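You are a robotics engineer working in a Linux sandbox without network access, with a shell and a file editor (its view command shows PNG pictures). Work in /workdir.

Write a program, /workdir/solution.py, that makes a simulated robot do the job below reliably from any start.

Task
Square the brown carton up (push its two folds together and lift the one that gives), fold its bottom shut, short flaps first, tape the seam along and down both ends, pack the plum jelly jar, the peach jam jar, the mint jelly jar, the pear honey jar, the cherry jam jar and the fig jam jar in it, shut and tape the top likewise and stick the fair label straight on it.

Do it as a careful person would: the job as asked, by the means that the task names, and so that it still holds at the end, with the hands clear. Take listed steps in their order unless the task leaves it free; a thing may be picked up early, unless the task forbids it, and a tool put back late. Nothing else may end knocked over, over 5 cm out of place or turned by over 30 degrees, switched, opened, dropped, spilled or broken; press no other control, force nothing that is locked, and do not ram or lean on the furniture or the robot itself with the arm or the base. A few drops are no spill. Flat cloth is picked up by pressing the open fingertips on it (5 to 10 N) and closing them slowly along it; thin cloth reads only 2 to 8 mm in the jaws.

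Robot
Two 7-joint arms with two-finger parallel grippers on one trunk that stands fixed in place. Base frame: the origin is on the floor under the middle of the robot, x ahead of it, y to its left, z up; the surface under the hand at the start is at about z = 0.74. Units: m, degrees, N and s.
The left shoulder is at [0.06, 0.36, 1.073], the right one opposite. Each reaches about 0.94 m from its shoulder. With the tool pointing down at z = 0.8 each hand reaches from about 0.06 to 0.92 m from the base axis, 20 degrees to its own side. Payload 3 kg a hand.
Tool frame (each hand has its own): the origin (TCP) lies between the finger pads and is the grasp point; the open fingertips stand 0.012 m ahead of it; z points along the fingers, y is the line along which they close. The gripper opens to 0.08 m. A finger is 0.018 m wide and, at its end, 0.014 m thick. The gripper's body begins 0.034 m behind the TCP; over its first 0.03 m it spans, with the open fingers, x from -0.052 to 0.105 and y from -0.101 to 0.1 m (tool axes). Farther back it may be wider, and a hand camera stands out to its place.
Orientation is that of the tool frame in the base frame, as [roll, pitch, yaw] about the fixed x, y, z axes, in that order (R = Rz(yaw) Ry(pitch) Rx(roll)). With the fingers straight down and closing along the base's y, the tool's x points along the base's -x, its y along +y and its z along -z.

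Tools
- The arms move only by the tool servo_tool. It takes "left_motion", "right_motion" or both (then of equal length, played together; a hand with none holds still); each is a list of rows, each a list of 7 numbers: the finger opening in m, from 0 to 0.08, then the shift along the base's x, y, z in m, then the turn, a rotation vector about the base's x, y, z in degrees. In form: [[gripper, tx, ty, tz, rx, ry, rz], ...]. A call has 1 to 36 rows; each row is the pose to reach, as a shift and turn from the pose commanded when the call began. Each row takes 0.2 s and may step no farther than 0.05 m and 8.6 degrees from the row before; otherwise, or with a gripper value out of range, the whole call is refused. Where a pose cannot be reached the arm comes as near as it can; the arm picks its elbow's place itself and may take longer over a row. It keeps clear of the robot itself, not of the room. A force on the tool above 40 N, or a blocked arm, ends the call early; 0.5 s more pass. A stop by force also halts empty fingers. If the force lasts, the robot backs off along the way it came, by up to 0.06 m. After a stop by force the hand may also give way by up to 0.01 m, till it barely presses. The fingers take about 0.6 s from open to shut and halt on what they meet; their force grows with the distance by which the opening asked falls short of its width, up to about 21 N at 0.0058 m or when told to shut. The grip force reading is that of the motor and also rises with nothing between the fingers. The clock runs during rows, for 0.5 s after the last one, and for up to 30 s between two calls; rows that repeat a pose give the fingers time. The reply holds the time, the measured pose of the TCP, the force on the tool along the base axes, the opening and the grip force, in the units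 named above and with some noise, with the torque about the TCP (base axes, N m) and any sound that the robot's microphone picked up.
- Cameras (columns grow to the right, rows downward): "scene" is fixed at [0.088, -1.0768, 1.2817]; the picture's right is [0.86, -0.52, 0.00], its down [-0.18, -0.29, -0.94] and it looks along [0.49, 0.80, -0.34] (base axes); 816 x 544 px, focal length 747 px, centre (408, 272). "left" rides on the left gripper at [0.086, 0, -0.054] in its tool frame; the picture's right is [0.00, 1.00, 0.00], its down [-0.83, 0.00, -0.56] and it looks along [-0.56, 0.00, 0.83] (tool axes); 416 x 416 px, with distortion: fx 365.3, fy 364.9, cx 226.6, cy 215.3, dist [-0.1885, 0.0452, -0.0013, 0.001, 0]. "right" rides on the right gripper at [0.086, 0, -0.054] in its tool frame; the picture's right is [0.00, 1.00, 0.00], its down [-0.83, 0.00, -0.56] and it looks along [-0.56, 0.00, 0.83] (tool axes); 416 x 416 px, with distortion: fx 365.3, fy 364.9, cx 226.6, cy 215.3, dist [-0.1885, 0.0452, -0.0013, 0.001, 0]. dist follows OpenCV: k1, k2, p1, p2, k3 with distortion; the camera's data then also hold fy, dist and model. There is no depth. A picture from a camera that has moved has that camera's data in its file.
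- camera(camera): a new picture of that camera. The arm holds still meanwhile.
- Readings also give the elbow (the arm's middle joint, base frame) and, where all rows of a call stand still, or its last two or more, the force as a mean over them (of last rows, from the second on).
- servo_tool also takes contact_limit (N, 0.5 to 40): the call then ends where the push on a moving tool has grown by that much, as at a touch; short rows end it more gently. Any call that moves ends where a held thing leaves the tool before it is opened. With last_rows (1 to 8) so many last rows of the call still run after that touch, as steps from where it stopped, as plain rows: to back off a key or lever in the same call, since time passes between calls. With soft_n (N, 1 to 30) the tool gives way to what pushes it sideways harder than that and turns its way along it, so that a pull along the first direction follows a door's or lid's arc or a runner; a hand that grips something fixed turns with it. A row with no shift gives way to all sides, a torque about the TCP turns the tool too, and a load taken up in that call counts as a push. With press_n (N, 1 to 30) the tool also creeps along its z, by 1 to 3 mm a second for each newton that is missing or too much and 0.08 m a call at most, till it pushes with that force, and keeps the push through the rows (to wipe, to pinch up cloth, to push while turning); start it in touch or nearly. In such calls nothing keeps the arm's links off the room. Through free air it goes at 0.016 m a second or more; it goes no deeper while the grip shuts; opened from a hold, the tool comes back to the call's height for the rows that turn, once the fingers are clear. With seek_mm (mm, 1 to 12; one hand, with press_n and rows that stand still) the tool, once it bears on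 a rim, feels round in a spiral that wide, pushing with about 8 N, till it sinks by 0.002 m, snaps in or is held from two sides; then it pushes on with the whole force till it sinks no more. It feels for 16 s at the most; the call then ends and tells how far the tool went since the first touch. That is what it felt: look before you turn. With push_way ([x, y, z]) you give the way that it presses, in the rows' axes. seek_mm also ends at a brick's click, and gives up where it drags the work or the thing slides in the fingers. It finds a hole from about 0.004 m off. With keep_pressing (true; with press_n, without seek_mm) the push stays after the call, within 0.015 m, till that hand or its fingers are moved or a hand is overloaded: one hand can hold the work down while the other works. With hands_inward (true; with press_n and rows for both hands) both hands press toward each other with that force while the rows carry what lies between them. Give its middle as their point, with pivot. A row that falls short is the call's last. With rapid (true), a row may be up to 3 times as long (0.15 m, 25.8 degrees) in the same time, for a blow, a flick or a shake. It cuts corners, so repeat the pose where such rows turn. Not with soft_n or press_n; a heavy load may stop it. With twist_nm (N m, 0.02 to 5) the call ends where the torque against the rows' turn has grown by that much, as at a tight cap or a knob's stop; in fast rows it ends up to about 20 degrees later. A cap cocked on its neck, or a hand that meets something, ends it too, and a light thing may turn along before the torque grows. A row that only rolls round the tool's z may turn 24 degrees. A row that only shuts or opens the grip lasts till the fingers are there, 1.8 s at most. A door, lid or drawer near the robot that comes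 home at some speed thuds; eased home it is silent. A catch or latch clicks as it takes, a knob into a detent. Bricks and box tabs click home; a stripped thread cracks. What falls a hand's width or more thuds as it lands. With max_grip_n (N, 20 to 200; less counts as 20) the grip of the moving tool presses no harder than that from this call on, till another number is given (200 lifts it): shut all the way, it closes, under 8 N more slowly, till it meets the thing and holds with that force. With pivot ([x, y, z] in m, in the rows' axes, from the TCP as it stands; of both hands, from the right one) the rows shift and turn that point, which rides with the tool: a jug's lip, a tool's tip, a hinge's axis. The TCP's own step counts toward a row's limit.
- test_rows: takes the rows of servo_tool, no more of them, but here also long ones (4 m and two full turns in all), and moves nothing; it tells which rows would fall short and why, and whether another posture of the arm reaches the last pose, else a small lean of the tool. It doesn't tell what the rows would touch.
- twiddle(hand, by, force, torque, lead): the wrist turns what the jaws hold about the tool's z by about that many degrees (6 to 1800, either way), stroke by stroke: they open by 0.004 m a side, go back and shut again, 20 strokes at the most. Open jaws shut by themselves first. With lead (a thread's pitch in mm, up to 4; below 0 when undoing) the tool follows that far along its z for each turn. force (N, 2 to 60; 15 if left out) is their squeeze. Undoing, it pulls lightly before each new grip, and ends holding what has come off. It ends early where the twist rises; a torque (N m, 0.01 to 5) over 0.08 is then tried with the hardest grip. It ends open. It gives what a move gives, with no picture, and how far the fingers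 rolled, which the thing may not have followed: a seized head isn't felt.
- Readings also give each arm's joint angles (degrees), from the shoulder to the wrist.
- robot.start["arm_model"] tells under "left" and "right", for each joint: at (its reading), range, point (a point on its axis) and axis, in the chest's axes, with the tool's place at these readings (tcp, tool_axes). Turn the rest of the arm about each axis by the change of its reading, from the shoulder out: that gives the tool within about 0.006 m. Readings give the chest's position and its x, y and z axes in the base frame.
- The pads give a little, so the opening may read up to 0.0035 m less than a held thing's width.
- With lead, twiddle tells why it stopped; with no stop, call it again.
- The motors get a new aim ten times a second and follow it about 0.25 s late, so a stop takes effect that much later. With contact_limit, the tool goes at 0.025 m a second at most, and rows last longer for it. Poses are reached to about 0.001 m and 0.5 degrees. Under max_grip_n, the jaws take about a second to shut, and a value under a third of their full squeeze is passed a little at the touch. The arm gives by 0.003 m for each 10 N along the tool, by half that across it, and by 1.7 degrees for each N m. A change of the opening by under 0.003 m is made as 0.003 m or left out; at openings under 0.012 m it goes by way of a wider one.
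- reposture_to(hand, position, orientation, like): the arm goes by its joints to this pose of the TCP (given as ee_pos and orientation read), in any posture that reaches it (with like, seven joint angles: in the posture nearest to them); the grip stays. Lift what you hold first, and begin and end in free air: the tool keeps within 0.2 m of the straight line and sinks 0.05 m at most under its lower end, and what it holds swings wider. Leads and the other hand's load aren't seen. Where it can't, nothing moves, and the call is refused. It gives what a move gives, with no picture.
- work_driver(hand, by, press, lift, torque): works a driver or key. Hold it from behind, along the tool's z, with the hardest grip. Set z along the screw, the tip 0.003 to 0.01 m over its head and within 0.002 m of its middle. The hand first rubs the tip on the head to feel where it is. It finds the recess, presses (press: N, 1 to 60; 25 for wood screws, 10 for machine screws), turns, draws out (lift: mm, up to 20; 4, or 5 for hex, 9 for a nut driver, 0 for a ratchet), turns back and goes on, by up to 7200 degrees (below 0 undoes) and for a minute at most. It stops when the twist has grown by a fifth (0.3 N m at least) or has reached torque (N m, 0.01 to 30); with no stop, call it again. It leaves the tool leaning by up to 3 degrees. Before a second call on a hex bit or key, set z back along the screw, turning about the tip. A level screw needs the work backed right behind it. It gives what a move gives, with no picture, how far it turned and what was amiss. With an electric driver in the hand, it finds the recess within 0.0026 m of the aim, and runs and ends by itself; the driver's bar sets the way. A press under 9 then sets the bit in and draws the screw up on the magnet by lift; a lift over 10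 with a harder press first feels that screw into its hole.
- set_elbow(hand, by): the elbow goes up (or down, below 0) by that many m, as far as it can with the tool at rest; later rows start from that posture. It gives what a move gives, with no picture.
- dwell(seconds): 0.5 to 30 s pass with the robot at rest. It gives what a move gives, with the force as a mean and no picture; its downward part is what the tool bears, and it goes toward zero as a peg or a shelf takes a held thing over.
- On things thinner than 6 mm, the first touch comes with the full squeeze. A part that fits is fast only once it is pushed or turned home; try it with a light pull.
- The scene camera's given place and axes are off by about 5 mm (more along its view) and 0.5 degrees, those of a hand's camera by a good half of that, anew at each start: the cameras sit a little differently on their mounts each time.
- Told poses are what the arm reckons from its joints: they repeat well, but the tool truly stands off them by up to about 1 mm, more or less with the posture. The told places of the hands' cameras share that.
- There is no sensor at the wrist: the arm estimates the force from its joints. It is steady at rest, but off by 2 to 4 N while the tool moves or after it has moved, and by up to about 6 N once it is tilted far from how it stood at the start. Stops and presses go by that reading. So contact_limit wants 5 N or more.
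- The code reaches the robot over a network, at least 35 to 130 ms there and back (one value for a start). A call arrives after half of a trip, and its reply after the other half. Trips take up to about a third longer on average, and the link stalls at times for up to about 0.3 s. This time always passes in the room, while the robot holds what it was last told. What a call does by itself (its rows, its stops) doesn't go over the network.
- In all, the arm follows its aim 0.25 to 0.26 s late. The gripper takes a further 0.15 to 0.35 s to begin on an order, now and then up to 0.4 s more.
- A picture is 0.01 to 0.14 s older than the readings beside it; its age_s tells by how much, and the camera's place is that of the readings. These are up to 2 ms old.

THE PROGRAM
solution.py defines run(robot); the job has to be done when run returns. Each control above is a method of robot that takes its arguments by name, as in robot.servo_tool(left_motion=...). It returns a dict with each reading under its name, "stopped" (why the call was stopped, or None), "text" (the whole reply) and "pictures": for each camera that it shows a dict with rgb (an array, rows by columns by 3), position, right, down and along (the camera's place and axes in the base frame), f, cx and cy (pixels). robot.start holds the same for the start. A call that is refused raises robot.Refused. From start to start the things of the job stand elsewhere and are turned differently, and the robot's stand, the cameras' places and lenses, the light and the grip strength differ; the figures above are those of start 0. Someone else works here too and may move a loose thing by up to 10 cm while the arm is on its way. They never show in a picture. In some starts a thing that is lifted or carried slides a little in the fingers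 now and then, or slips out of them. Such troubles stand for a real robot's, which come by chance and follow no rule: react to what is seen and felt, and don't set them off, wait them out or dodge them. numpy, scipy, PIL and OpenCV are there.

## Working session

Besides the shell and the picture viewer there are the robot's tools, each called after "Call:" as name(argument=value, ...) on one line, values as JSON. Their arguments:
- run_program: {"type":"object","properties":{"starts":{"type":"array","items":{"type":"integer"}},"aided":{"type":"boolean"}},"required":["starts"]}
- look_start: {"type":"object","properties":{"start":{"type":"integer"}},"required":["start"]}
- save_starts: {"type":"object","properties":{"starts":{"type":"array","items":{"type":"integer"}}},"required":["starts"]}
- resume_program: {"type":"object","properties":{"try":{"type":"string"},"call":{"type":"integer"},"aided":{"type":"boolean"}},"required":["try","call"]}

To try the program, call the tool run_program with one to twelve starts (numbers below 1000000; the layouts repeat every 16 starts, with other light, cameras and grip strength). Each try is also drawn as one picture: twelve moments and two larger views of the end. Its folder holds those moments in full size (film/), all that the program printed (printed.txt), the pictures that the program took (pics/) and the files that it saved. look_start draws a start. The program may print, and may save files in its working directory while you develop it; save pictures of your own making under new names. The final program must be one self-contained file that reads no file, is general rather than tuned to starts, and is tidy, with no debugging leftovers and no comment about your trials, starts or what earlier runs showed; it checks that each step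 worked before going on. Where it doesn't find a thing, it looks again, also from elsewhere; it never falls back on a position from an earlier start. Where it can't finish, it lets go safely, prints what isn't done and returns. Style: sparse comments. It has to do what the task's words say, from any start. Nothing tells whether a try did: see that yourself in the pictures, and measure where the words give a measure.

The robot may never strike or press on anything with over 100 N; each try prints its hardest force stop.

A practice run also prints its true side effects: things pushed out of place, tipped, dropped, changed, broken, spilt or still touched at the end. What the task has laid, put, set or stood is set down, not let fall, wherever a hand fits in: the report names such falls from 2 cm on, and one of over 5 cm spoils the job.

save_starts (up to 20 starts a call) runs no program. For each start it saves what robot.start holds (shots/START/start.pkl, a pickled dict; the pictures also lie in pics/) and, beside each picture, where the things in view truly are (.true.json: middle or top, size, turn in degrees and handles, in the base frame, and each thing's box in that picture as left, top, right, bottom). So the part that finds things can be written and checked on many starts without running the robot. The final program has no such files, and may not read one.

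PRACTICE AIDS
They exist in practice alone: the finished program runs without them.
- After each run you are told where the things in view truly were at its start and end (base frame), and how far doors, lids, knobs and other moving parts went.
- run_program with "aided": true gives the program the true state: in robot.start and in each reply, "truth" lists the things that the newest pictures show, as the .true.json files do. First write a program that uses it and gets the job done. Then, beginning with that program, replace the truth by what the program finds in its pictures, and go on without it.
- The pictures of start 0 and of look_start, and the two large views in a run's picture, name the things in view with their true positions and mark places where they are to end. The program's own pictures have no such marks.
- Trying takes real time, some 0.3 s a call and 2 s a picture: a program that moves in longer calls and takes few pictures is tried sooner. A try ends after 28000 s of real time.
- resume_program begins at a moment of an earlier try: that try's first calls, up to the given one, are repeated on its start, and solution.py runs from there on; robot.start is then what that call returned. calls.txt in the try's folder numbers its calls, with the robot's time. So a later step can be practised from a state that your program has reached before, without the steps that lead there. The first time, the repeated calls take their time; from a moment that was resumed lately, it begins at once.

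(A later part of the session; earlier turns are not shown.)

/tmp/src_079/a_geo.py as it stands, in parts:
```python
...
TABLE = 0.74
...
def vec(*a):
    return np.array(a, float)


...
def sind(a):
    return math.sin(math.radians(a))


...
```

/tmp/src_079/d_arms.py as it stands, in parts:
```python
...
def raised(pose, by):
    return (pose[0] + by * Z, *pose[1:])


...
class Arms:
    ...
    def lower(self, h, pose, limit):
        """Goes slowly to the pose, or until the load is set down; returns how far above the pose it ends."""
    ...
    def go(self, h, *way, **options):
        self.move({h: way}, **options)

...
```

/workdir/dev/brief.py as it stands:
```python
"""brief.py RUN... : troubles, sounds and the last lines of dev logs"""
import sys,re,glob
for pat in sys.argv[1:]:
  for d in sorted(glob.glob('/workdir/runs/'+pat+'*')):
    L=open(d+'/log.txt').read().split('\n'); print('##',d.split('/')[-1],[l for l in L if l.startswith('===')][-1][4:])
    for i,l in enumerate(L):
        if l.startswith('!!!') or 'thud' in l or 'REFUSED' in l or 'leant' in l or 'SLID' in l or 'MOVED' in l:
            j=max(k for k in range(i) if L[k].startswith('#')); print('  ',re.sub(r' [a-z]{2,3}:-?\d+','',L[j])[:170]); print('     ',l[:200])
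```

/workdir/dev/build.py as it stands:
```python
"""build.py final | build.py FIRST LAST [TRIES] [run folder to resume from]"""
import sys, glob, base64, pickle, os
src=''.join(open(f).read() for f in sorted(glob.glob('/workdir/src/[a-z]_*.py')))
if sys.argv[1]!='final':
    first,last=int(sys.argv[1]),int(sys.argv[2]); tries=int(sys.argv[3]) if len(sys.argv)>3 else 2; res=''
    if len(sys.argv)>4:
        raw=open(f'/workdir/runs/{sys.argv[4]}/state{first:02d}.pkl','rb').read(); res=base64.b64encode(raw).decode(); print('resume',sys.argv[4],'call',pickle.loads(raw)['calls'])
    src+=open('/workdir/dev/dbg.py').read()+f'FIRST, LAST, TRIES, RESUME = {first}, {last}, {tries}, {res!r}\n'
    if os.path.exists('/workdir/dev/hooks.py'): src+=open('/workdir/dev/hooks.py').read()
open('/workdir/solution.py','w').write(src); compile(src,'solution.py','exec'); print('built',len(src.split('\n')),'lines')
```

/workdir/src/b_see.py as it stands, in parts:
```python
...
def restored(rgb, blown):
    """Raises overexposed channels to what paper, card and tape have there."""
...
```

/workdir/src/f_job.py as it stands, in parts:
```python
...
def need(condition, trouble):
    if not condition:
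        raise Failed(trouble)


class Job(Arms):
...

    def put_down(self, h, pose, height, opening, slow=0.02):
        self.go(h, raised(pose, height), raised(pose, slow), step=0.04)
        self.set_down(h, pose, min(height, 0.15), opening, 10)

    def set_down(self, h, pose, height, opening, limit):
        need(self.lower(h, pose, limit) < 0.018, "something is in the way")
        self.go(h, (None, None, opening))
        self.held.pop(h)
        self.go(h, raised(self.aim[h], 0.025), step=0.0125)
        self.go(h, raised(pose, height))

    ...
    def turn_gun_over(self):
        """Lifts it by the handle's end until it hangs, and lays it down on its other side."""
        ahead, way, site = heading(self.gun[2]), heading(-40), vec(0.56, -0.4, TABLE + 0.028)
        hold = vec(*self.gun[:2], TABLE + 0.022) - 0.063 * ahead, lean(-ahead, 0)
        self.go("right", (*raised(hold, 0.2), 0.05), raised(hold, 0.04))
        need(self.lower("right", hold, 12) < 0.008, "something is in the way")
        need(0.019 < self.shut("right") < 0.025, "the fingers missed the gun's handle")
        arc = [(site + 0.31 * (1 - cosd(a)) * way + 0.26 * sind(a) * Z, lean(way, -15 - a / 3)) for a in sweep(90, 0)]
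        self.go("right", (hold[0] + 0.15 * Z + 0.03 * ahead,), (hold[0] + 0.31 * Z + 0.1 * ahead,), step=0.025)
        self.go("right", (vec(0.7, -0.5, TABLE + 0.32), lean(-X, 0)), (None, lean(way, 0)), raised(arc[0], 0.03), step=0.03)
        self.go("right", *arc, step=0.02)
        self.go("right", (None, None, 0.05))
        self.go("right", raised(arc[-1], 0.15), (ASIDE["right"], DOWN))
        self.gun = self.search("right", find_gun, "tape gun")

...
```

```bash
cd /workdir && sed -n '/#13[0-9]/,/#160/p' runs/087_start3/log.txt | cut -c1-130; echo; sed -n '/#116/,/#124/p' runs/087_start22/log.txt | cut -c1-130; grep -n -A8 "=== flip" runs/087_start1/log.txt | head -24 | cut -c1-130
```

```text
  #130 [ 0.57  -0.4    0.802] [-0.  0.  2.] 0.0502 0.1 m38/1 ([0.662, -0.5, 0.767], -40.0, 176)  
  #131 [ 0.569 -0.4    0.762] [0. 0. 2.] 0.0502 0.1 m33/3 ([0.663, -0.498, 0.767], -41.0, 176)  
  #132 [ 0.57  -0.4    0.762] [0. 0. 2.] 0.0221 30.8 m33/3 ([0.662, -0.5, 0.768], -40.0, 177)  
  #133 [ 0.646 -0.464  1.072] [ 0. -0. -2.] 0.0221 30.9 m42/1 ([0.683, -0.518, 0.949], -40.0, 119)  
  #134 [ 0.769 -0.575  1.056] [-1. -0. -2.] 0.0221 31.3 m20/1 ([0.811, -0.586, 0.923], -39.0, 76)  
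  #135 [ 0.561 -0.4    0.769] [0. 0. 3.] 0.0221 31.2 m9/3 ([0.683, -0.479, 0.769], -40.0, 0)  
  #136 [ 0.56  -0.4    0.768] [1. 1. 2.] 0.0502 0.1 m9/3 ([0.683, -0.479, 0.769], -40.0, 0)  
  #137 [ 0.58 -0.45  1.1 ] [ 1. -1.  2.] 0.0502 0.0 m55/2 ([0.683, -0.479, 0.769], -40.0, 0)  
  #138 [ 0.6  -0.35  1.16] [-1.  0.  1.] 0.0799 0.0 m52/2 ([0.683, -0.479, 0.769], -40.0, 0)  
  #140 [ 0.641 -0.468  0.934] [ 1. -0.  3.] 0.0399 0.1 m40/2 ([0.683, -0.479, 0.769], -40.0, 0)  
  #142 [ 0.641 -0.468  0.804] [1. 1. 3.] 0.0399 0.0 m29/2 ([0.683, -0.479, 0.769], -40.0, 0)  
  #143 [ 0.642 -0.468  0.764] [-2. -2.  1.] 0.0399 0.0 m26/2 ([0.683, -0.479, 0.769], -40.0, 0)  
  #144 [ 0.641 -0.468  0.764] [-2. -2.  1.] 0.0221 31.2 m26/2 ([0.683, -0.479, 0.769], -40.0, 0)  
  #145 [ 0.641 -0.468  0.914] [-2. -1. -2.] 0.0221 30.9 m36/2 ([0.683, -0.478, 0.919], -40.0, 1)  
  #146 [ 0.78  -0.516  0.787] [1. 0. 6.] 0.0218 31.1 m17/1 ([0.824, -0.505, 0.769], -10.0, 0)  
  #147 [ 0.78  -0.516  0.787] [-0.  1.  1.] 0.0218 30.8 m17/1 ([0.824, -0.505, 0.769], -10.0, 0) stopped in row 3 (right hand): th
trouble: something is in the way
  #149 [ 0.78  -0.516  0.886] [-0. -1. -5.] 0.0218 31.0 m20/1 ([0.823, -0.505, 0.867], -10.0, 1)  
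  #150 [ 0.779 -0.515  0.787] [ 2. -2.  2.] 0.0218 31.0 m17/1 ([0.823, -0.504, 0.769], -10.0, 0)  
  #151 [ 0.779 -0.515  0.787] [ 0. -0. -1.] 0.0218 31.6 m17/1 ([0.823, -0.504, 0.769], -10.0, 0) stopped in row 3 (right hand): th
  #152 [ 0.778 -0.515  0.887] [ 0. -1. -2.] 0.0218 31.1 m21/1 ([0.821, -0.504, 0.869], -10.0, 0)  
  #153 [ 0.779 -0.516  0.787] [-3.  0.  6.] 0.0218 31.7 m17/1 ([0.823, -0.504, 0.769], -9.0, 0)  
  #154 [ 0.779 -0.516  0.787] [-3. -1.  0.] 0.0218 30.9 m17/1 ([0.823, -0.504, 0.769], -9.0, 0) stopped in row 3 (right hand): the
  #155 [ 0.778 -0.516  0.886] [-2. -0. -3.] 0.0218 31.3 m20/1 ([0.822, -0.504, 0.868], -9.0, 0)  
  #156 [ 0.778 -0.516  0.787] [-1. -1.  1.] 0.0218 30.6 m17/1 ([0.822, -0.504, 0.769], -10.0, 1) stopped in row 5 (right hand): th
  #157 [ 0.778 -0.516  0.787] [ 0. -0. -0.] 0.0218 31.1 m17/1 ([0.822, -0.504, 0.769], -10.0, 0) stopped in row 3 (right hand): th
  #158 [ 0.766 -0.514  0.834] [-1.  1.  2.] 0.037 0.0 m21/1 ([0.822, -0.505, 0.769], -9.0, 0)  
  #159 [ 0.765 -0.513  1.08 ] [-1.  2.  2.] 0.037 0.0 m25/1 ([0.822, -0.505, 0.769], -9.0, 0)  
  #165 [ 0.78  -0.516  0.935] [ 0. -0.  4.] 0.0399 0.0 m51/4 ([0.822, -0.505, 0.769], -9.0, 0)  
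  #167 [ 0.78  -0.516  0.804] [-0.  2.  1.] 0.0399 0.0 m51/2 ([0.822, -0.505, 0.769], -9.0, 0)  
  #168 [ 0.781 -0.516  0.764] [-1.  1.  0.] 0.0399 0.1 m46/2 ([0.822, -0.505, 0.769], -9.0, 0)  
  #169 [ 0.781 -0.516  0.764] [-2.  2.  1.] 0.0221 31.1 m46/2 ([0.822, -0.505, 0.769], -9.0, 0)  
  #170 [ 0.78  -0.515  0.914] [-0.  2. -2.] 0.0221 30.4 m62/2 ([0.822, -0.505, 0.918], -9.0, 1)  
  #171 [ 0.78  -0.517  0.786] [-0. -0. -0.] 0.0221 30.7 m49/2 ([0.821, -0.506, 0.791], -10.0, 0)  
  #172 [ 0.779 -0.516  0.765] [ 1.  0. -3.] 0.0221 31.1 m46/2 ([0.821, -0.505, 0.77], -10.0, 0)  
  #173 [ 0.779 -0.516  0.766] [1. 0. 1.] 0.038 0.0 m46/2 ([0.821, -0.506, 0.769], -10.0, 0)  
  #174 [ 0.78  -0.516  0.79 ] [-0.  0.  1.] 0.038 0.0 m49/2 ([0.821, -0.506, 0.769], -10.0, 0)  
  #175 [ 0.78  -0.516  0.916] [-0.  1.  3.] 0.038 0.0 m63/2 ([0.821, -0.506, 0.769], -10.0, 0)  
  #176 [ 0.6   -0.351  1.16 ] [-0.  0.  2.] 0.0799 0.0 m63/4 None  
RESULT True [0.821, -0.506, 0.769] -10.0 0

  #116 [ 0.696 -0.526  0.802] [ 0.  1. -1.] 0.0499 0.2 m49/2 ([0.824, -0.515, 0.769], -4.0, 0)  
  #117 [ 0.696 -0.525  0.761] [ 2.  2. -1.] 0.0499 0.0 m45/2 ([0.824, -0.515, 0.769], -4.0, 0)  
  #118 [ 0.696 -0.526  0.762] [ 3.  3. -1.] 0.0221 27.4 m45/2 ([0.824, -0.516, 0.769], -3.0, 0)  
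  #119 [ 0.796 -0.534  1.072] [ 1.  3. -2.] 0.022 27.1 m27/4 ([0.855, -0.521, 0.951], -4.0, 68)  
  #120 [ 0.77  -0.576  1.056] [-2.  3. -4.] 0.022 26.9 m61/2 ([0.788, -0.613, 0.927], -39.0, 110)  
  #121 [ 0.56  -0.4    0.773] [-1.  1. -1.] 0.022 26.9 m41/4 ([0.652, -0.5, 0.768], -40.0, 176) stopped in row 26 (right hand): th
trouble: stopped in row 26 (right hand): the force on the tool passed its limit at 40 N (the readings are from after the stop); th
  #123 [ 0.55 -0.39  0.82] [-0.  2.  2.] 0.0369 0.0 m36/4 ([0.654, -0.498, 0.768], -40.0, 174)  
  #124 [ 0.55  -0.391  1.07 ] [-0.  0.  0.] 0.0369 0.1 m38/4 ([0.652, -0.498, 0.767], -40.0, 176)  
2:=== flip [  0.763  -0.501 -14.965   0.054   1.   ]
3-  #97 [ 0.6   -0.349  1.16 ] [ 0. -0.  0.] 0.0796 0.0 m64/4 None  
4-  #99 [ 0.703 -0.483  0.803] [-0. -0. -0.] 0.0496 0.0 m58/2 ([0.831, -0.499, 0.769], -15.0, 0)  
5-  #100 [ 0.703 -0.483  0.762] [ 1. -0.  1.] 0.0496 0.0 m54/2 ([0.831, -0.499, 0.769], -15.0, 0)  
6-  #101 [ 0.702 -0.483  0.761] [ 0. -1.  0.] 0.0221 40.5 m54/2 ([0.831, -0.499, 0.769], -15.0, 0)  
7-  #102 [ 0.799 -0.509  1.072] [ 1. -0. -5.] 0.0221 41.1 m29/4 ([0.879, -0.512, 0.965], -15.0, 57)  
8-  #103 [ 0.77  -0.575  1.056] [ 2. -1. -4.] 0.0221 41.0 m55/6 ([0.77, -0.596, 0.925], -38.0, 100)  
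9-  #104 [ 0.562 -0.399  0.77 ] [ 1. -0.  5.] 0.0221 41.6 m39/4 ([0.654, -0.499, 0.768], -40.0, 176)  
10-  #105 [ 0.561 -0.399  0.771] [ 1. -1.  1.] 0.05 0.0 m39/4 ([0.654, -0.498, 0.767], -40.0, 176)  
--
37:=== flip [  0.764  -0.501 -15.49    0.054   1.   ]
38-  #136 [ 0.601 -0.349  1.16 ] [ 0.  0. -0.] 0.0796 0.0 m64/4 None  
39-  #138 [ 0.704 -0.484  0.801] [0. 1. 0.] 0.0496 0.0 m50/2 ([0.832, -0.5, 0.769], -15.0, 0)  
40-  #139 [ 0.704 -0.484  0.762] [ 0. -0.  1.] 0.0496 0.0 m46/2 ([0.832, -0.5, 0.769], -15.0, 0)  
41-  #140 [ 0.704 -0.484  0.762] [-1. -0.  1.] 0.0221 40.5 m46/2 ([0.832, -0.501, 0.769], -15.0, 0)  
42-  #141 [ 0.8   -0.511  1.072] [-0.  0. -4.] 0.0221 41.6 m27/4 ([0.883, -0.516, 0.969], -15.0, 55)  
43-  #142 [ 0.77  -0.575  1.056] [ 2. -2. -4.] 0.0221 40.9 m62/2 ([0.768, -0.596, 0.925], -41.0, 98)  
44-  #143 [ 0.561 -0.399  0.77 ] [-1.  0.  4.] 0.0221 41.0 m41/4 ([0.652, -0.499, 0.767], -40.0, 176)  
45-  #144 [ 0.561 -0.399  0.77 ] [ 0. -2. -0.] 0.05 0.0 m41/4 ([0.653, -0.498, 0.767], -40.0, 176)  
```

```bash
cd /workdir && python - <<'E'
p='src/f_job.py'; s=open(p).read()
def rep(a,b):
    global s
    assert s.count(a)==1,a
    s=s.replace(a,b)
rep("def put_down(self, h, pose, height, opening, slow=0.02):","def put_down(self, h, pose, height, opening, slow=0.033):")
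rep('need(self.lower(h, pose, limit) < 0.018, "something is in the way")','need(self.lower(h, pose, limit) < 0.03, "something is in the way")')
rep("vec(0.56, -0.4, TABLE + 0.028)","vec(0.56, -0.4, TABLE + 0.04)")
rep('''        self.go("right", *arc, step=0.02)
''','''        self.go("right", *arc, step=0.02)
        self.lower("right", raised(arc[-1], -0.012), 10)
''')
rep("0.26 * sind(a) * Z","0.25 * sind(a) * Z")
open(p,'w').write(s)
E
python dev/build.py 0 12 12; ls start0/pics; ls runs/075_start137 runs/075_start137/film
```

```text
built 1609 lines
000_left.json
000_left.png
000_right.json
000_right.png
000_scene.json
000_scene.png
runs/075_start137:
calls.txt
film
film.png
pics
printed.txt
solution.py

runs/075_start137/film:
00_0s.png
01_34s.png
02_70s.png
03_92s.png
04_135s.png
05_202s.png
06_287s.png
07_404s.png
08_558s.png
09_657s.png
10_770s.png
11_887s.png
```

View /workdir/runs/075_start137/film.png

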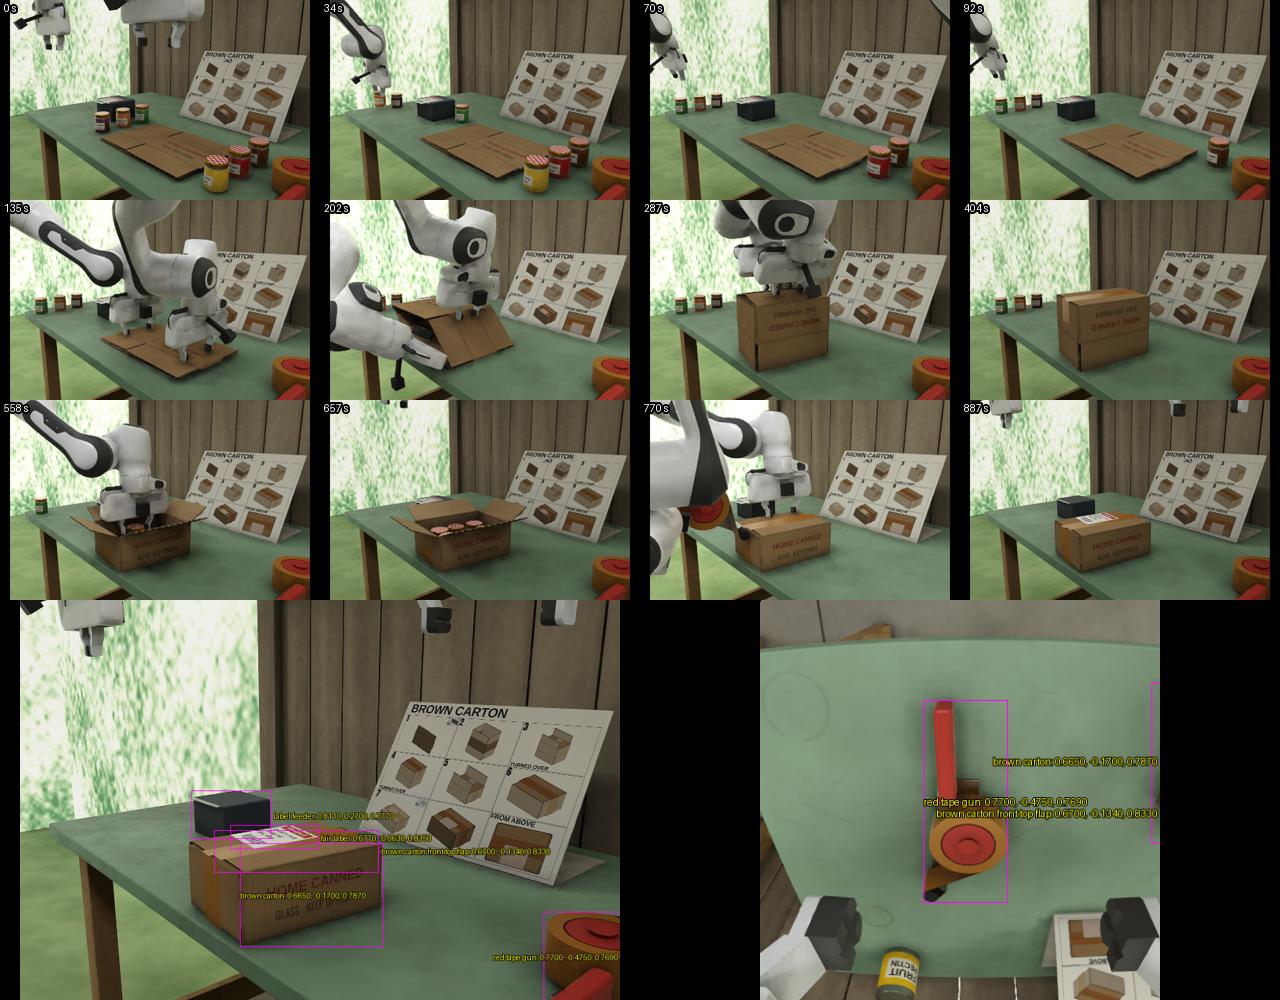

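```bash
cd /workdir; ls v | head -40
```

```text
a.png
b.png
board.png
g.png
m.png
m0.png
m1.png
m2.png
m3.png
```

Call:
run_program(starts=[151,148,2085,2042,2039,152], aided=true)

```text
start 151: the program ran to its end; ended at 926 s after 499 calls; force stops 0; side effects: none; picture: runs/088_start151/film.png
truly, at the start (base frame, m): brown carton middle [0.726, -0.035, 0.742], turned -90.0 degrees; plum jelly jar middle [0.649, 0.133, 0.772], turned -65.0 degrees; brown carton inside top [0.686, -0.035, 0.816], turned -90.0 degrees; peach jam jar middle [0.741, 0.134, 0.772], turned -45.0 degrees; mint jelly jar middle [0.841, 0.15, 0.772], turned -67.0 degrees; pear honey jar middle [0.606, -0.353, 0.772], turned -117.0 degrees; cherry jam jar middle [0.748, -0.326, 0.772], turned -94.0 degrees; fig jam jar middle [0.886, -0.322, 0.772], turned -131.0 degrees; fair label middle [0.809, 0.292, 0.815], turned -66.0 degrees; brown carton right bottom flap middle [0.647, -0.212, 0.744], turned to -0.0 degrees (shut 90.0, open 0.0); brown carton back bottom flap middle [0.643, -0.18, 0.751], turned to 0.0 degrees (shut 90.0, open 0.0); brown carton back wall middle [0.726, -0.18, 0.751], turned to 178.0 degrees (shut 90.0, open 0.0); brown carton left bottom flap middle [0.647, -0.002, 0.748], turned to 0.0 degrees (shut 90.0, open 0.0); label feeder middle [0.839, 0.305, 0.777], turned -66.0 degrees; brown carton back top flap middle [0.808, -0.18, 0.751], turned to 0.0 degrees (shut 90.0, open 0.0); brown carton front bottom flap middle [0.643, -0.035, 0.742], turned to 0.0 degrees (shut 90.0, open 0.0)
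truly, at the end (base frame, m): brown carton middle [0.673, -0.173, 0.787], turned 172.0 degrees; fair label middle [0.686, -0.065, 0.835], turned -98.0 degrees; label feeder middle [0.839, 0.305, 0.777], turned -66.0 degrees; brown carton front top flap middle [0.679, -0.136, 0.833], turned to 90.2 degrees (shut 90.0, open 0.0); red tape gun middle [0.842, -0.504, 0.769], turned 17.0 degrees
truly, parts that move: brown carton right bottom flap turns from 90 (shut) to 0 (open) degrees: -0 at the start, -0 to 154.8 on the way, 89.7 at the end; brown carton back bottom flap turns from 90 (shut) to 0 (open) degrees: 0 at the start, -6.1 to 90.4 on the way, 90 at the end; brown carton back wall turns from 90 (shut) to 0 (open) degrees: 178 at the start, 45 to 178 on the way, 92.6 at the end; brown carton left bottom flap turns from 90 (shut) to 0 (open) degrees: 0 at the start, 0 to 156.8 on the way, 89.7 at the end; brown carton back top flap turns from 90 (shut) to 0 (open) degrees: 0 at the start, -114.2 to 90.3 on the way, 90.2 at the end; brown carton front bottom flap turns from 90 (shut) to 0 (open) degrees: 0 at the start, -1.5 to 90.4 on the way, 90.1 at the end; brown carton left wall turns from 90 (shut) to 0 (open) degrees: 2 at the start, 2 to 91.9 on the way, 87.4 at the end; brown carton left top flap turns from 90 (shut) to 0 (open) degrees: 0 at the start, -106.8 to 96.9 on the way, 89.9 at the end
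trouble 9: not all jars are in sight

start 148: the program ran to its end; ended at 936 s after 511 calls; force stops 0; side effects: none; picture: runs/088_start148/film.png
truly, at the start (base frame, m): brown carton middle [0.756, -0.048, 0.742], turned -83.0 degrees; plum jelly jar middle [0.643, 0.13, 0.772], turned -72.0 degrees; brown carton inside top [0.717, -0.053, 0.816], turned -83.0 degrees; peach jam jar middle [0.735, 0.136, 0.772], turned -49.0 degrees; mint jelly jar middle [0.846, 0.131, 0.772], turned -64.0 degrees; pear honey jar middle [0.632, -0.333, 0.772], turned -85.0 degrees; cherry jam jar middle [0.734, -0.339, 0.772], turned -129.0 degrees; fig jam jar middle [0.84, -0.372, 0.772], turned -98.0 degrees; fair label middle [0.774, 0.278, 0.815], turned -71.0 degrees; brown carton back bottom flap middle [0.692, -0.202, 0.751], turned to 0.0 degrees (shut 90.0, open 0.0); brown carton back wall middle [0.774, -0.191, 0.751], turned to 178.0 degrees (shut 90.0, open 0.0); label feeder middle [0.805, 0.289, 0.777], turned -71.0 degrees; brown carton front bottom flap middle [0.674, -0.058, 0.742], turned to 0.0 degrees (shut 90.0, open 0.0); red tape gun middle [0.758, -0.495, 0.769], turned 0.0 degrees; brown carton left bottom flap middle [0.674, -0.025, 0.748], turned to 0.0 degrees (shut 90.0, open 0.0); brown carton back top flap middle [0.856, -0.181, 0.751], turned to 0.0 degrees (shut 90.0, open 0.0)
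truly, at the end (base frame, m): brown carton middle [0.673, -0.174, 0.787], turned 171.0 degrees; fair label middle [0.688, -0.067, 0.835], turned -99.0 degrees; red tape gun middle [0.761, -0.495, 0.769], turned -2.0 degrees; label feeder middle [0.805, 0.289, 0.777], turned -71.0 degrees; brown carton front top flap middle [0.679, -0.138, 0.833], turned to 90.2 degrees (shut 90.0, open 0.0)
truly, parts that move: brown carton back bottom flap turns from 90 (shut) to 0 (open) degrees: 0 at the start, -5.6 to 90.4 on the way, 90 at the end; brown carton back wall turns from 90 (shut) to 0 (open) degrees: 178 at the start, 45 to 178 on the way, 92.6 at the end; brown carton front bottom flap turns from 90 (shut) to 0 (open) degrees: 0 at the start, -1.5 to 90.4 on the way, 90 at the end; brown carton left bottom flap turns from 90 (shut) to 0 (open) degrees: 0 at the start, 0 to 154.5 on the way, 89.7 at the end; brown carton back top flap turns from 90 (shut) to 0 (open) degrees: 0 at the start, -114.4 to 90.3 on the way, 90.2 at the end; brown carton left wall turns from 90 (shut) to 0 (open) degrees: 2 at the start, 2 to 91.9 on the way, 87.4 at the end; brown carton left top flap turns from 90 (shut) to 0 (open) degrees: 0 at the start, -108.1 to 97.2 on the way, 89.9 at the end; brown carton front top flap turns from 90 (shut) to 0 (open) degrees: 0 at the start, -114.7 to 90.3 on the way, 90.2 at the end
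trouble 9: stopped in row 1 (left hand): the force on the tool changed by as much as was asked; the commanded p

start 2085: the program ran to its end; ended at 1034 s after 560 calls; force stops 0; side effects: none; picture: runs/088_start2085/film.png
truly, at the start (base frame, m): brown carton middle [0.68, -0.084, 0.742], turned -64.0 degrees; plum jelly jar middle [0.613, 0.165, 0.772], turned -62.0 degrees; brown carton inside top [0.645, -0.101, 0.816], turned -64.0 degrees; peach jam jar middle [0.698, 0.151, 0.772], turned -18.0 degrees; mint jelly jar middle [0.903, 0.121, 0.772], turned -97.0 degrees; pear honey jar middle [0.609, -0.306, 0.772], turned -130.0 degrees; cherry jam jar middle [0.739, -0.365, 0.772], turned -91.0 degrees; fig jam jar middle [0.857, -0.365, 0.772], turned -139.0 degrees; fair label middle [0.878, 0.289, 0.815], turned -111.0 degrees; brown carton back bottom flap middle [0.669, -0.25, 0.751], turned to 0.0 degrees (shut 90.0, open 0.0); brown carton right bottom flap middle [0.686, -0.278, 0.744], turned to -0.0 degrees (shut 90.0, open 0.0); brown carton front bottom flap middle [0.606, -0.119, 0.742], turned to 0.0 degrees (shut 90.0, open 0.0); brown carton left bottom flap middle [0.595, -0.088, 0.748], turned to 0.0 degrees (shut 90.0, open 0.0); brown carton back wall middle [0.743, -0.214, 0.751], turned to 178.0 degrees (shut 90.0, open 0.0); brown carton left wall middle [0.666, -0.054, 0.748], turned to 2.0 degrees (shut 90.0, open 0.0); brown carton back top flap middle [0.817, -0.178, 0.751], turned to 0.0 degrees (shut 90.0, open 0.0)
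truly, at the end (base frame, m): brown carton middle [0.663, -0.171, 0.787], turned 171.0 degrees; fair label middle [0.677, -0.063, 0.835], turned -99.0 degrees; brown carton front top flap middle [0.668, -0.135, 0.833], turned to 90.1 degrees (shut 90.0, open 0.0); red tape gun middle [0.837, -0.491, 0.769], turned -2.0 degrees
truly, parts that move: brown carton back bottom flap turns from 90 (shut) to 0 (open) degrees: 0 at the start, -6.1 to 90.4 on the way, 90 at the end; brown carton right bottom flap turns from 90 (shut) to 0 (open) degrees: -0 at the start, -0 to 152.9 on the way, 89.7 at the end; brown carton front bottom flap turns from 90 (shut) to 0 (open) degrees: 0 at the start, -1.5 to 90.4 on the way, 90 at the end; brown carton left bottom flap turns from 90 (shut) to 0 (open) degrees: 0 at the start, 0 to 155.7 on the way, 89.7 at the end; brown carton back wall turns from 90 (shut) to 0 (open) degrees: 178 at the start, 45 to 178 on the way, 92.5 at the end; brown carton left wall turns from 90 (shut) to 0 (open) degrees: 2 at the start, 2 to 91.9 on the way, 87.5 at the end; brown carton back top flap turns from 90 (shut) to 0 (open) degrees: 0 at the start, -115.1 to 90.3 on the way, 90.2 at the end; brown carton left top flap turns from 90 (shut) to 0 (open) degrees: 0 at the start, -104.4 to 97.5 on the way, 89.9 at the end
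trouble 9: the fingers missed a jar
trouble 9: stopped in row 4 (left hand): the held thing left the tool; the commanded pose is now the measured o
trouble 11: stopped in row 6 (right hand): the held thing left the tool; the commanded pose is now the measured

start 2042: the program ran to its end; ended at 918 s after 493 calls; force stops 0; side effects: none; picture: runs/088_start2042/film.png
truly, at the start (base frame, m): brown carton middle [0.75, -0.028, 0.742], turned -90.0 degrees; plum jelly jar middle [0.68, 0.143, 0.772], turned -65.0 degrees; brown carton inside top [0.71, -0.028, 0.816], turned -90.0 degrees; peach jam jar middle [0.766, 0.143, 0.772], turned -52.0 degrees; mint jelly jar middle [0.852, 0.143, 0.772], turned -74.0 degrees; pear honey jar middle [0.68, -0.343, 0.772], turned -120.0 degrees; cherry jam jar middle [0.766, -0.343, 0.772], turned -102.0 degrees; fig jam jar middle [0.852, -0.343, 0.772], turned -115.0 degrees; fair label middle [0.778, 0.27, 0.815], turned -90.0 degrees; label feeder middle [0.811, 0.27, 0.777], turned -90.0 degrees; brown carton right bottom flap middle [0.671, -0.205, 0.744], turned to -0.0 degrees (shut 90.0, open 0.0); brown carton back bottom flap middle [0.667, -0.172, 0.751], turned to 0.0 degrees (shut 90.0, open 0.0); brown carton right wall middle [0.75, -0.205, 0.744], turned to 2.0 degrees (shut 90.0, open 0.0); brown carton left bottom flap middle [0.671, 0.005, 0.748], turned to 0.0 degrees (shut 90.0, open 0.0); brown carton back wall middle [0.75, -0.172, 0.751], turned to 178.0 degrees (shut 90.0, open 0.0); red tape gun middle [0.769, -0.475, 0.769], turned 0.0 degrees
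truly, at the end (base frame, m): brown carton middle [0.661, -0.173, 0.787], turned 171.0 degrees; fair label middle [0.675, -0.065, 0.835], turned -99.0 degrees; red tape gun middle [0.769, -0.478, 0.769], turned -1.0 degrees; label feeder middle [0.811, 0.27, 0.777], turned -90.0 degrees; brown carton front top flap middle [0.666, -0.136, 0.833], turned to 90.2 degrees (shut 90.0, open 0.0)
truly, parts that move: brown carton right bottom flap turns from 90 (shut) to 0 (open) degrees: -0 at the start, -0 to 154.8 on the way, 89.7 at the end; brown carton back bottom flap turns from 90 (shut) to 0 (open) degrees: 0 at the start, -5.5 to 90.5 on the way, 90 at the end; brown carton right wall turns from 90 (shut) to 0 (open) degrees: 2 at the start, 2 to 135 on the way, 87.8 at the end; brown carton left bottom flap turns from 90 (shut) to 0 (open) degrees: 0 at the start, 0 to 154.7 on the way, 89.7 at the end; brown carton back wall turns from 90 (shut) to 0 (open) degrees: 178 at the start, 45 to 178 on the way, 92.2 at the end; brown carton left wall turns from 90 (shut) to 0 (open) degrees: 2 at the start, 2 to 91.9 on the way, 87.8 at the end; brown carton front bottom flap turns from 90 (shut) to 0 (open) degrees: 0 at the start, -4.1 to 90.5 on the way, 90.1 at the end; brown carton left top flap turns from 90 (shut) to 0 (open) degrees: 0 at the start, -102.7 to 97.1 on the way, 89.9 at the end
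trouble 0: a jar isn't where it was

start 2039: the program ran to its end; ended at 931 s after 503 calls; force stops 0; side effects: none; picture: runs/088_start2039/film.png
truly, at the start (base frame, m): brown carton middle [0.726, -0.035, 0.742], turned -90.0 degrees; plum jelly jar middle [0.649, 0.132, 0.772], turned -65.0 degrees; brown carton inside top [0.686, -0.035, 0.816], turned -90.0 degrees; peach jam jar middle [0.741, 0.133, 0.772], turned -45.0 degrees; mint jelly jar middle [0.841, 0.149, 0.772], turned -67.0 degrees; pear honey jar middle [0.606, -0.353, 0.772], turned -117.0 degrees; cherry jam jar middle [0.748, -0.326, 0.772], turned -94.0 degrees; fig jam jar middle [0.886, -0.322, 0.772], turned -131.0 degrees; fair label middle [0.809, 0.292, 0.815], turned -66.0 degrees; brown carton right bottom flap middle [0.647, -0.213, 0.744], turned to -0.0 degrees (shut 90.0, open 0.0); brown carton back bottom flap middle [0.643, -0.18, 0.751], turned to 0.0 degrees (shut 90.0, open 0.0); brown carton back wall middle [0.726, -0.18, 0.751], turned to 178.0 degrees (shut 90.0, open 0.0); label feeder middle [0.839, 0.305, 0.777], turned -66.0 degrees; brown carton back top flap middle [0.808, -0.18, 0.751], turned to 0.0 degrees (shut 90.0, open 0.0); brown carton front bottom flap middle [0.643, -0.035, 0.742], turned to 0.0 degrees (shut 90.0, open 0.0); brown carton left bottom flap middle [0.647, -0.002, 0.748], turned to 0.0 degrees (shut 90.0, open 0.0)
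truly, at the end (base frame, m): brown carton middle [0.665, -0.171, 0.787], turned 172.0 degrees; fair label middle [0.679, -0.063, 0.835], turned -98.0 degrees; label feeder middle [0.839, 0.305, 0.777], turned -66.0 degrees; brown carton front top flap middle [0.671, -0.135, 0.833], turned to 90.1 degrees (shut 90.0, open 0.0); red tape gun middle [0.842, -0.508, 0.769], turned 15.0 degrees
truly, parts that move: brown carton right bottom flap turns from 90 (shut) to 0 (open) degrees: -0 at the start, -0 to 154.3 on the way, 89.7 at the end; brown carton back bottom flap turns from 90 (shut) to 0 (open) degrees: 0 at the start, -4.5 to 90.4 on the way, 90 at the end; brown carton back wall turns from 90 (shut) to 0 (open) degrees: 178 at the start, 45 to 178 on the way, 92.6 at the end; brown carton back top flap turns from 90 (shut) to 0 (open) degrees: 0 at the start, -113 to 90.3 on the way, 90.2 at the end; brown carton front bottom flap turns from 90 (shut) to 0 (open) degrees: 0 at the start, -1.5 to 90.3 on the way, 90 at the end; brown carton left bottom flap turns from 90 (shut) to 0 (open) degrees: 0 at the start, 0 to 155.2 on the way, 89.7 at the end; brown carton left wall turns from 90 (shut) to 0 (open) degrees: 2 at the start, 2 to 91.9 on the way, 87.4 at the end; brown carton left top flap turns from 90 (shut) to 0 (open) degrees: 0 at the start, -105.1 to 96.7 on the way, 89.9 at the end
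trouble 9: stopped in row 3 (left hand): the held thing left the tool; the commanded pose is now the measured o

start 152: the program ran to its end; ended at 894 s after 477 calls; force stops 0; side effects: none; picture: runs/088_start152/film.png
truly, at the start (base frame, m): brown carton middle [0.712, -0.067, 0.742], turned -79.0 degrees; plum jelly jar middle [0.632, 0.163, 0.772], turned -55.0 degrees; brown carton inside top [0.673, -0.075, 0.816], turned -79.0 degrees; peach jam jar middle [0.744, 0.148, 0.772], turned -56.0 degrees; mint jelly jar middle [0.852, 0.136, 0.772], turned -85.0 degrees; pear honey jar middle [0.655, -0.356, 0.772], turned -138.0 degrees; cherry jam jar middle [0.755, -0.353, 0.772], turned -88.0 degrees; fig jam jar middle [0.898, -0.348, 0.772], turned -107.0 degrees; fair label middle [0.762, 0.269, 0.815], turned -70.0 degrees; brown carton right bottom flap middle [0.668, -0.256, 0.744], turned to -0.0 degrees (shut 90.0, open 0.0); brown carton back bottom flap middle [0.658, -0.225, 0.751], turned to 0.0 degrees (shut 90.0, open 0.0); brown carton right wall middle [0.745, -0.242, 0.744], turned to 2.0 degrees (shut 90.0, open 0.0); brown carton back wall middle [0.739, -0.209, 0.751], turned to 178.0 degrees (shut 90.0, open 0.0); brown carton front bottom flap middle [0.631, -0.083, 0.742], turned to 0.0 degrees (shut 90.0, open 0.0); brown carton back top flap middle [0.82, -0.194, 0.751], turned to 0.0 degrees (shut 90.0, open 0.0); red tape gun middle [0.749, -0.523, 0.769], turned -16.0 degrees
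truly, at the end (base frame, m): brown carton middle [0.675, -0.174, 0.787], turned 172.0 degrees; fair label middle [0.687, -0.067, 0.835], turned -98.0 degrees; label feeder middle [0.793, 0.28, 0.777], turned -70.0 degrees; red tape gun middle [0.749, -0.524, 0.769], turned -16.0 degrees; brown carton front top flap middle [0.68, -0.137, 0.833], turned to 90.2 degrees (shut 90.0, open 0.0)
truly, parts that move: brown carton right bottom flap turns from 90 (shut) to 0 (open) degrees: -0 at the start, -0 to 154.9 on the way, 89.7 at the end; brown carton back bottom flap turns from 90 (shut) to 0 (open) degrees: 0 at the start, -6.2 to 90.4 on the way, 90 at the end; brown carton right wall turns from 90 (shut) to 0 (open) degrees: 2 at the start, 2 to 135 on the way, 87.4 at the end; brown carton back wall turns from 90 (shut) to 0 (open) degrees: 178 at the start, 45 to 178 on the way, 92.6 at the end; brown carton front bottom flap turns from 90 (shut) to 0 (open) degrees: 0 at the start, -1.5 to 90.3 on the way, 90 at the end; brown carton back top flap turns from 90 (shut) to 0 (open) degrees: 0 at the start, -112.8 to 90.3 on the way, 90.2 at the end; brown carton left wall turns from 90 (shut) to 0 (open) degrees: 2 at the start, 2 to 91.9 on the way, 87.4 at the end; brown carton left bottom flap turns from 90 (shut) to 0 (open) degrees: 0 at the start, 0 to 152.8 on the way, 89.7 at the end
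```

```bash
cd /workdir; python dev/brief.py 088 | cut -c1-230; grep -n -B14 -A3 "TROUBLE" runs/088_start151/log.txt | sed -E 's/ [a-z]{2,3}:-?[0-9]+//g' | cut -c1-200 | head -40
```

```text
## 088_start148 STEP 13 end, after call 511, real 3367 s
   #296 522s take_jar:954<pack:1060 | l [0.759,0.519,0.828] F[0,-2,-1] o0.0737 g0 m51/2  C[0.675,-0.175,0.787] 172.0/90 
          MOVED plum jelly jar [0.761 0.519 0.773] -> [0.729 0.472 0.772] -51.0 0
   #297 524s take_jar:955<pack:1060 | l [0.76,0.52,0.817] F[0,-2,0] o0.0737 g0 m49/2  C[0.675,-0.175,0.787] 172.0/90 
      !!! TROUBLE in packing the jars: stopped in row 1 (left hand): the force on the tool changed by as much as was asked; the commanded pose now lies on the row's line, as far along as the tool got
## 088_start151 STEP 13 end, after call 499, real 3378 s
   #299 527s scan:874<survey_jars:887 | r [0.521,-0.45,1.1] F[-2,0,1] o0.0801 g0 m43/4  C[0.672,-0.173,0.787] 172.0/90
      !!! TROUBLE in packing the jars: not all jars are in sight
## 088_start152 STEP 13 end, after call 477, real 3262 s
## 088_start2039 STEP 13 end, after call 503, real 3358 s
   #201 348s lay_tape:1366<tape:1344 | r [0.786,-0.114,1.098] F[3,-2,10] o0.0220 g21 m57/7 q[-9,33,22,87,74,58,62]  C[0.656,-0.171,0.859] -10.0/90
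          SLID red tape gun [-3.   0.6 -1.1]
   #217 388s put_down:859<put_gun_back:1313 | r [0.811,-0.533,0.798] F[-1,2,-7] o0.0220 g21 m44/2  C[0.66,-0.17,0.859] -9.0/90
          SLID red tape gun [ 2.5 -1.4  1.2]
   #299 527s pack:1061 | l [0.759,0.522,0.91] F[-1,0,0] o0.0000 g15 m59/2  C[0.665,-0.17,0.787] 172.0/90 
      !!! TROUBLE in packing the jars: stopped in row 3 (left hand): the held thing left the tool; the commanded pose is now the measured one
   #436 791s lay_tape:1363<tape:1344 | r [0.787,-0.11,1.03] F[1,-1,-2] o0.0220 g21 m59/2 q[-10,40,23,86,74,58,56]  C[0.665,-0.171,0.787] 172.0/90
          SLID red tape gun [-2.8  0.5 -1.3]
   #453 830s lay_tape:1387<tape:1344 | l [0.712,-0.043,1.007] F[0,-2,0] o0.0704 g0 m38/4 q[4,51,44,64,-27,73,-56]  C[0.665,-0.171,0.787] 172.0/90
          SLID red tape gun [ 0.1 -3.1 -0.4]
## 088_start2042 STEP 13 end, after call 493, real 3272 s
   #42 61s take_jar:951<park:1027 | r [0.676,-0.345,0.865] F[-1,1,0] o0.0740 g0 m61/4  C[0.75,-0.028,0.742] -90.0/0
          MOVED pear honey jar [ 0.68  -0.343  0.772] -> [ 0.658 -0.386  0.772] -120.0 0
   #42 61s take_jar:951<park:1027 | r [0.676,-0.345,0.865] F[-1,1,0] o0.0740 g0 m61/4  C[0.75,-0.028,0.742] -90.0/0
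      !!! TROUBLE in making room round the carton: a jar isn't where it was
   #44 62s wait:621<let_go:843 | l [0.6,0.52,0.898] F[0,0,1] o0.0745 g0 m37/4 | r [0.676,-0.345,0.865] F[-1,1,0] o0.0740 g0 m61/4  C[0.75,-0.028,0.742] -90.0/0
          MOVED pear honey jar [ 0.658 -0.386  0.772] -> [ 0.636 -0.43   0.772] -119.0 0
   #221 366s lay_tape:1361<tape:1344 | r [0.768,-0.114,1.076] F[4,5,-4] o0.0222 g35 m68/2 q[-14,31,29,96,79,51,43]  C[0.656,-0.17,0.859] -11.0/90
          SLID red tape gun [2.4 2.4 0.5]
   #228 389s lay_tape:1375<tape:1344 | r [0.39,-0.034,0.972] F[-2,6,-2] o0.0220 g35 m9/4 q[-13,-9,49,164,151,70,-59]  C[0.657,-0.17,0.859] -11.0/90
          SLID red tape gun [-3.1 -0.5 -0.3]
## 088_start2085 STEP 13 end, after call 560, real 3741 s
   #302 555s take_jar:954<pack:1060 | l [0.677,0.52,0.828] F[-2,-1,0] o0.0736 g0 m63/2  C[0.664,-0.172,0.787] 172.0/90 
          MOVED peach jam jar [0.677 0.521 0.774] -> [0.679 0.431 0.772] -8.0 0
   #303 557s take_jar:955<pack:1060 | l [0.677,0.52,0.802] F[-1,-1,2] o0.0736 g0 m60/2  C[0.664,-0.172,0.787] 172.0/90 
          MOVED peach jam jar [0.679 0.431 0.772] -> [0.679 0.423 0.772] -8.0 0
   #304 558s shut:617<take_jar:956 | l [0.677,0.52,0.802] F[-1,-1,2] o0.0000 g22 m60/2  C[0.664,-0.172,0.787] 172.0/90 
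      !!! TROUBLE in packing the jars: the fingers missed a jar
   #345 613s pack:1061 | l [0.762,0.519,0.917] F[-1,-1,0] o0.0000 g18 m58/4  C[0.664,-0.172,0.787] 172.0/90 
      !!! TROUBLE in packing the jars: stopped in row 4 (left hand): the held thing left the tool; the commanded pose is now the measured one
   #465 835s lay_tape:1357<tape:1344 | r [0.8,-0.388,0.971] F[2,-1,-1] o0.0000 g24 m50/4 q[-10,40,5,76,20,64,9]  C[0.663,-0.171,0.787] 171.0/90
      !!! TROUBLE in taping the top: stopped in row 6 (right hand): the held thing left the tool; the commanded pose is now the measured one
   #471 844s attempt:833<let_go:854 | l [0.588,-0.083,1.086] F[-1,-2,0] o0.0513 g0 m68/4  C[0.663,-0.171,0.787] 171.0/90
          MOVED red tape gun [ 0.836 -0.49   0.919] -> [ 0.837 -0.415  0.769] -14.0 0
259-=== STEP 9 packing the jars, after call 276, real 1858 s
260-#277 505s overlook:910<see_box:929 | l [0.574,0.053,1.151] F[0,0,1] o0.0794 g0 m72/4 | r [0.573,-0.249,1.151] F[-1,0,1] o0.0801 g0 m59/4  C[0.672,-0.173,0.787] 172.0/90
261-  FIT@279 [ 0.6788 -0.0982] [ -8.2  92.4 -62.7 -62.7 -67.7 -67.8] share [0.86] sd [0.3 0.2] [0.2 0.3 0.9 1.  0.5 0.4] err [-0.7  0.9] dyaw -0.2  C[0.672,-0.173,0.787] 172.0/90
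262-#280 507s empty_slots:1051<pack:1055 | l [0.58,0.32,1.1] F[0,2,2] o0.0794 g0 m53/4 | r [0.579,-0.451,1.1] F[-1,0,-2] o0.0801 g0 m54/4  C[0.672,-0.173,0.787] 172.0/90
263-#281 509s scan:874<survey_jars:887 | l [0.601,0.251,1.16] F[1,1,1] o0.0794 g0 m66/4  C[0.672,-0.173,0.787] 172.0/90
264-#283 510s scan:874<survey_jars:887 | r [0.6,-0.35,1.161] F[-1,-2,1] o0.0801 g0 m64/4  C[0.672,-0.173,0.787] 172.0/90
265-#285 512s scan:874<survey_jars:887 | l [0.601,0.45,1.161] F[1,0,1] o0.0794 g0 m65/4  C[0.672,-0.173,0.787] 172.0/90
266-#287 514s scan:874<survey_jars:887 | r [0.599,-0.55,1.16] F[-2,-1,-1] o0.0801 g0 m71/4  C[0.672,-0.173,0.787] 172.0/90 
267-#289 516s scan:874<survey_jars:887 | l [0.601,0.07,1.16] F[1,1,2] o0.0794 g0 m68/4  C[0.672,-0.173,0.787] 172.0/90
268-#291 519s scan:874<survey_jars:887 | r [0.599,-0.17,1.161] F[-2,-2,0] o0.0801 g0 m71/4  C[0.672,-0.173,0.787] 172.0/90
269-#293 521s scan:874<survey_jars:887 | l [0.701,0.301,1.101] F[-1,2,2] o0.0794 g0 m67/4  C[0.672,-0.173,0.787] 172.0/90
270-#295 523s scan:874<survey_jars:887 | r [0.7,-0.401,1.1] F[-2,-1,1] o0.0801 g0 m68/4  C[0.672,-0.173,0.787] 172.0/90
271-#297 525s scan:874<survey_jars:887 | l [0.52,0.351,1.1] F[0,1,2] o0.0794 g0 m42/4  C[0.672,-0.173,0.787] 172.0/90
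272-#299 527s scan:874<survey_jars:887 | r [0.521,-0.45,1.1] F[-2,0,1] o0.0801 g0 m43/4  C[0.672,-0.173,0.787] 172.0/90
273:!!! TROUBLE in packing the jars: not all jars are in sight
274-#301 532s wait:621<let_go:843 | l [0.52,0.351,1.1] F[0,2,2] o0.0794 g0 m42/4 | r [0.521,-0.45,1.1] F[-2,0,1] o0.0801 g0 m43/4  C[0.672,-0.173,0.787] 172.0/90
275-#302 534s attempt:833<let_go:853 | r [0.52,-0.451,1.15] F[-2,-1,1] o0.0801 g0 m49/4  C[0.672,-0.173,0.787] 172.0/90
276-#303 535s attempt:833<let_go:854 | r [0.52,-0.451,1.15] F[-2,-1,1] o0.0801 g0 m49/4  C[0.672,-0.173,0.787] 172.0/90
```

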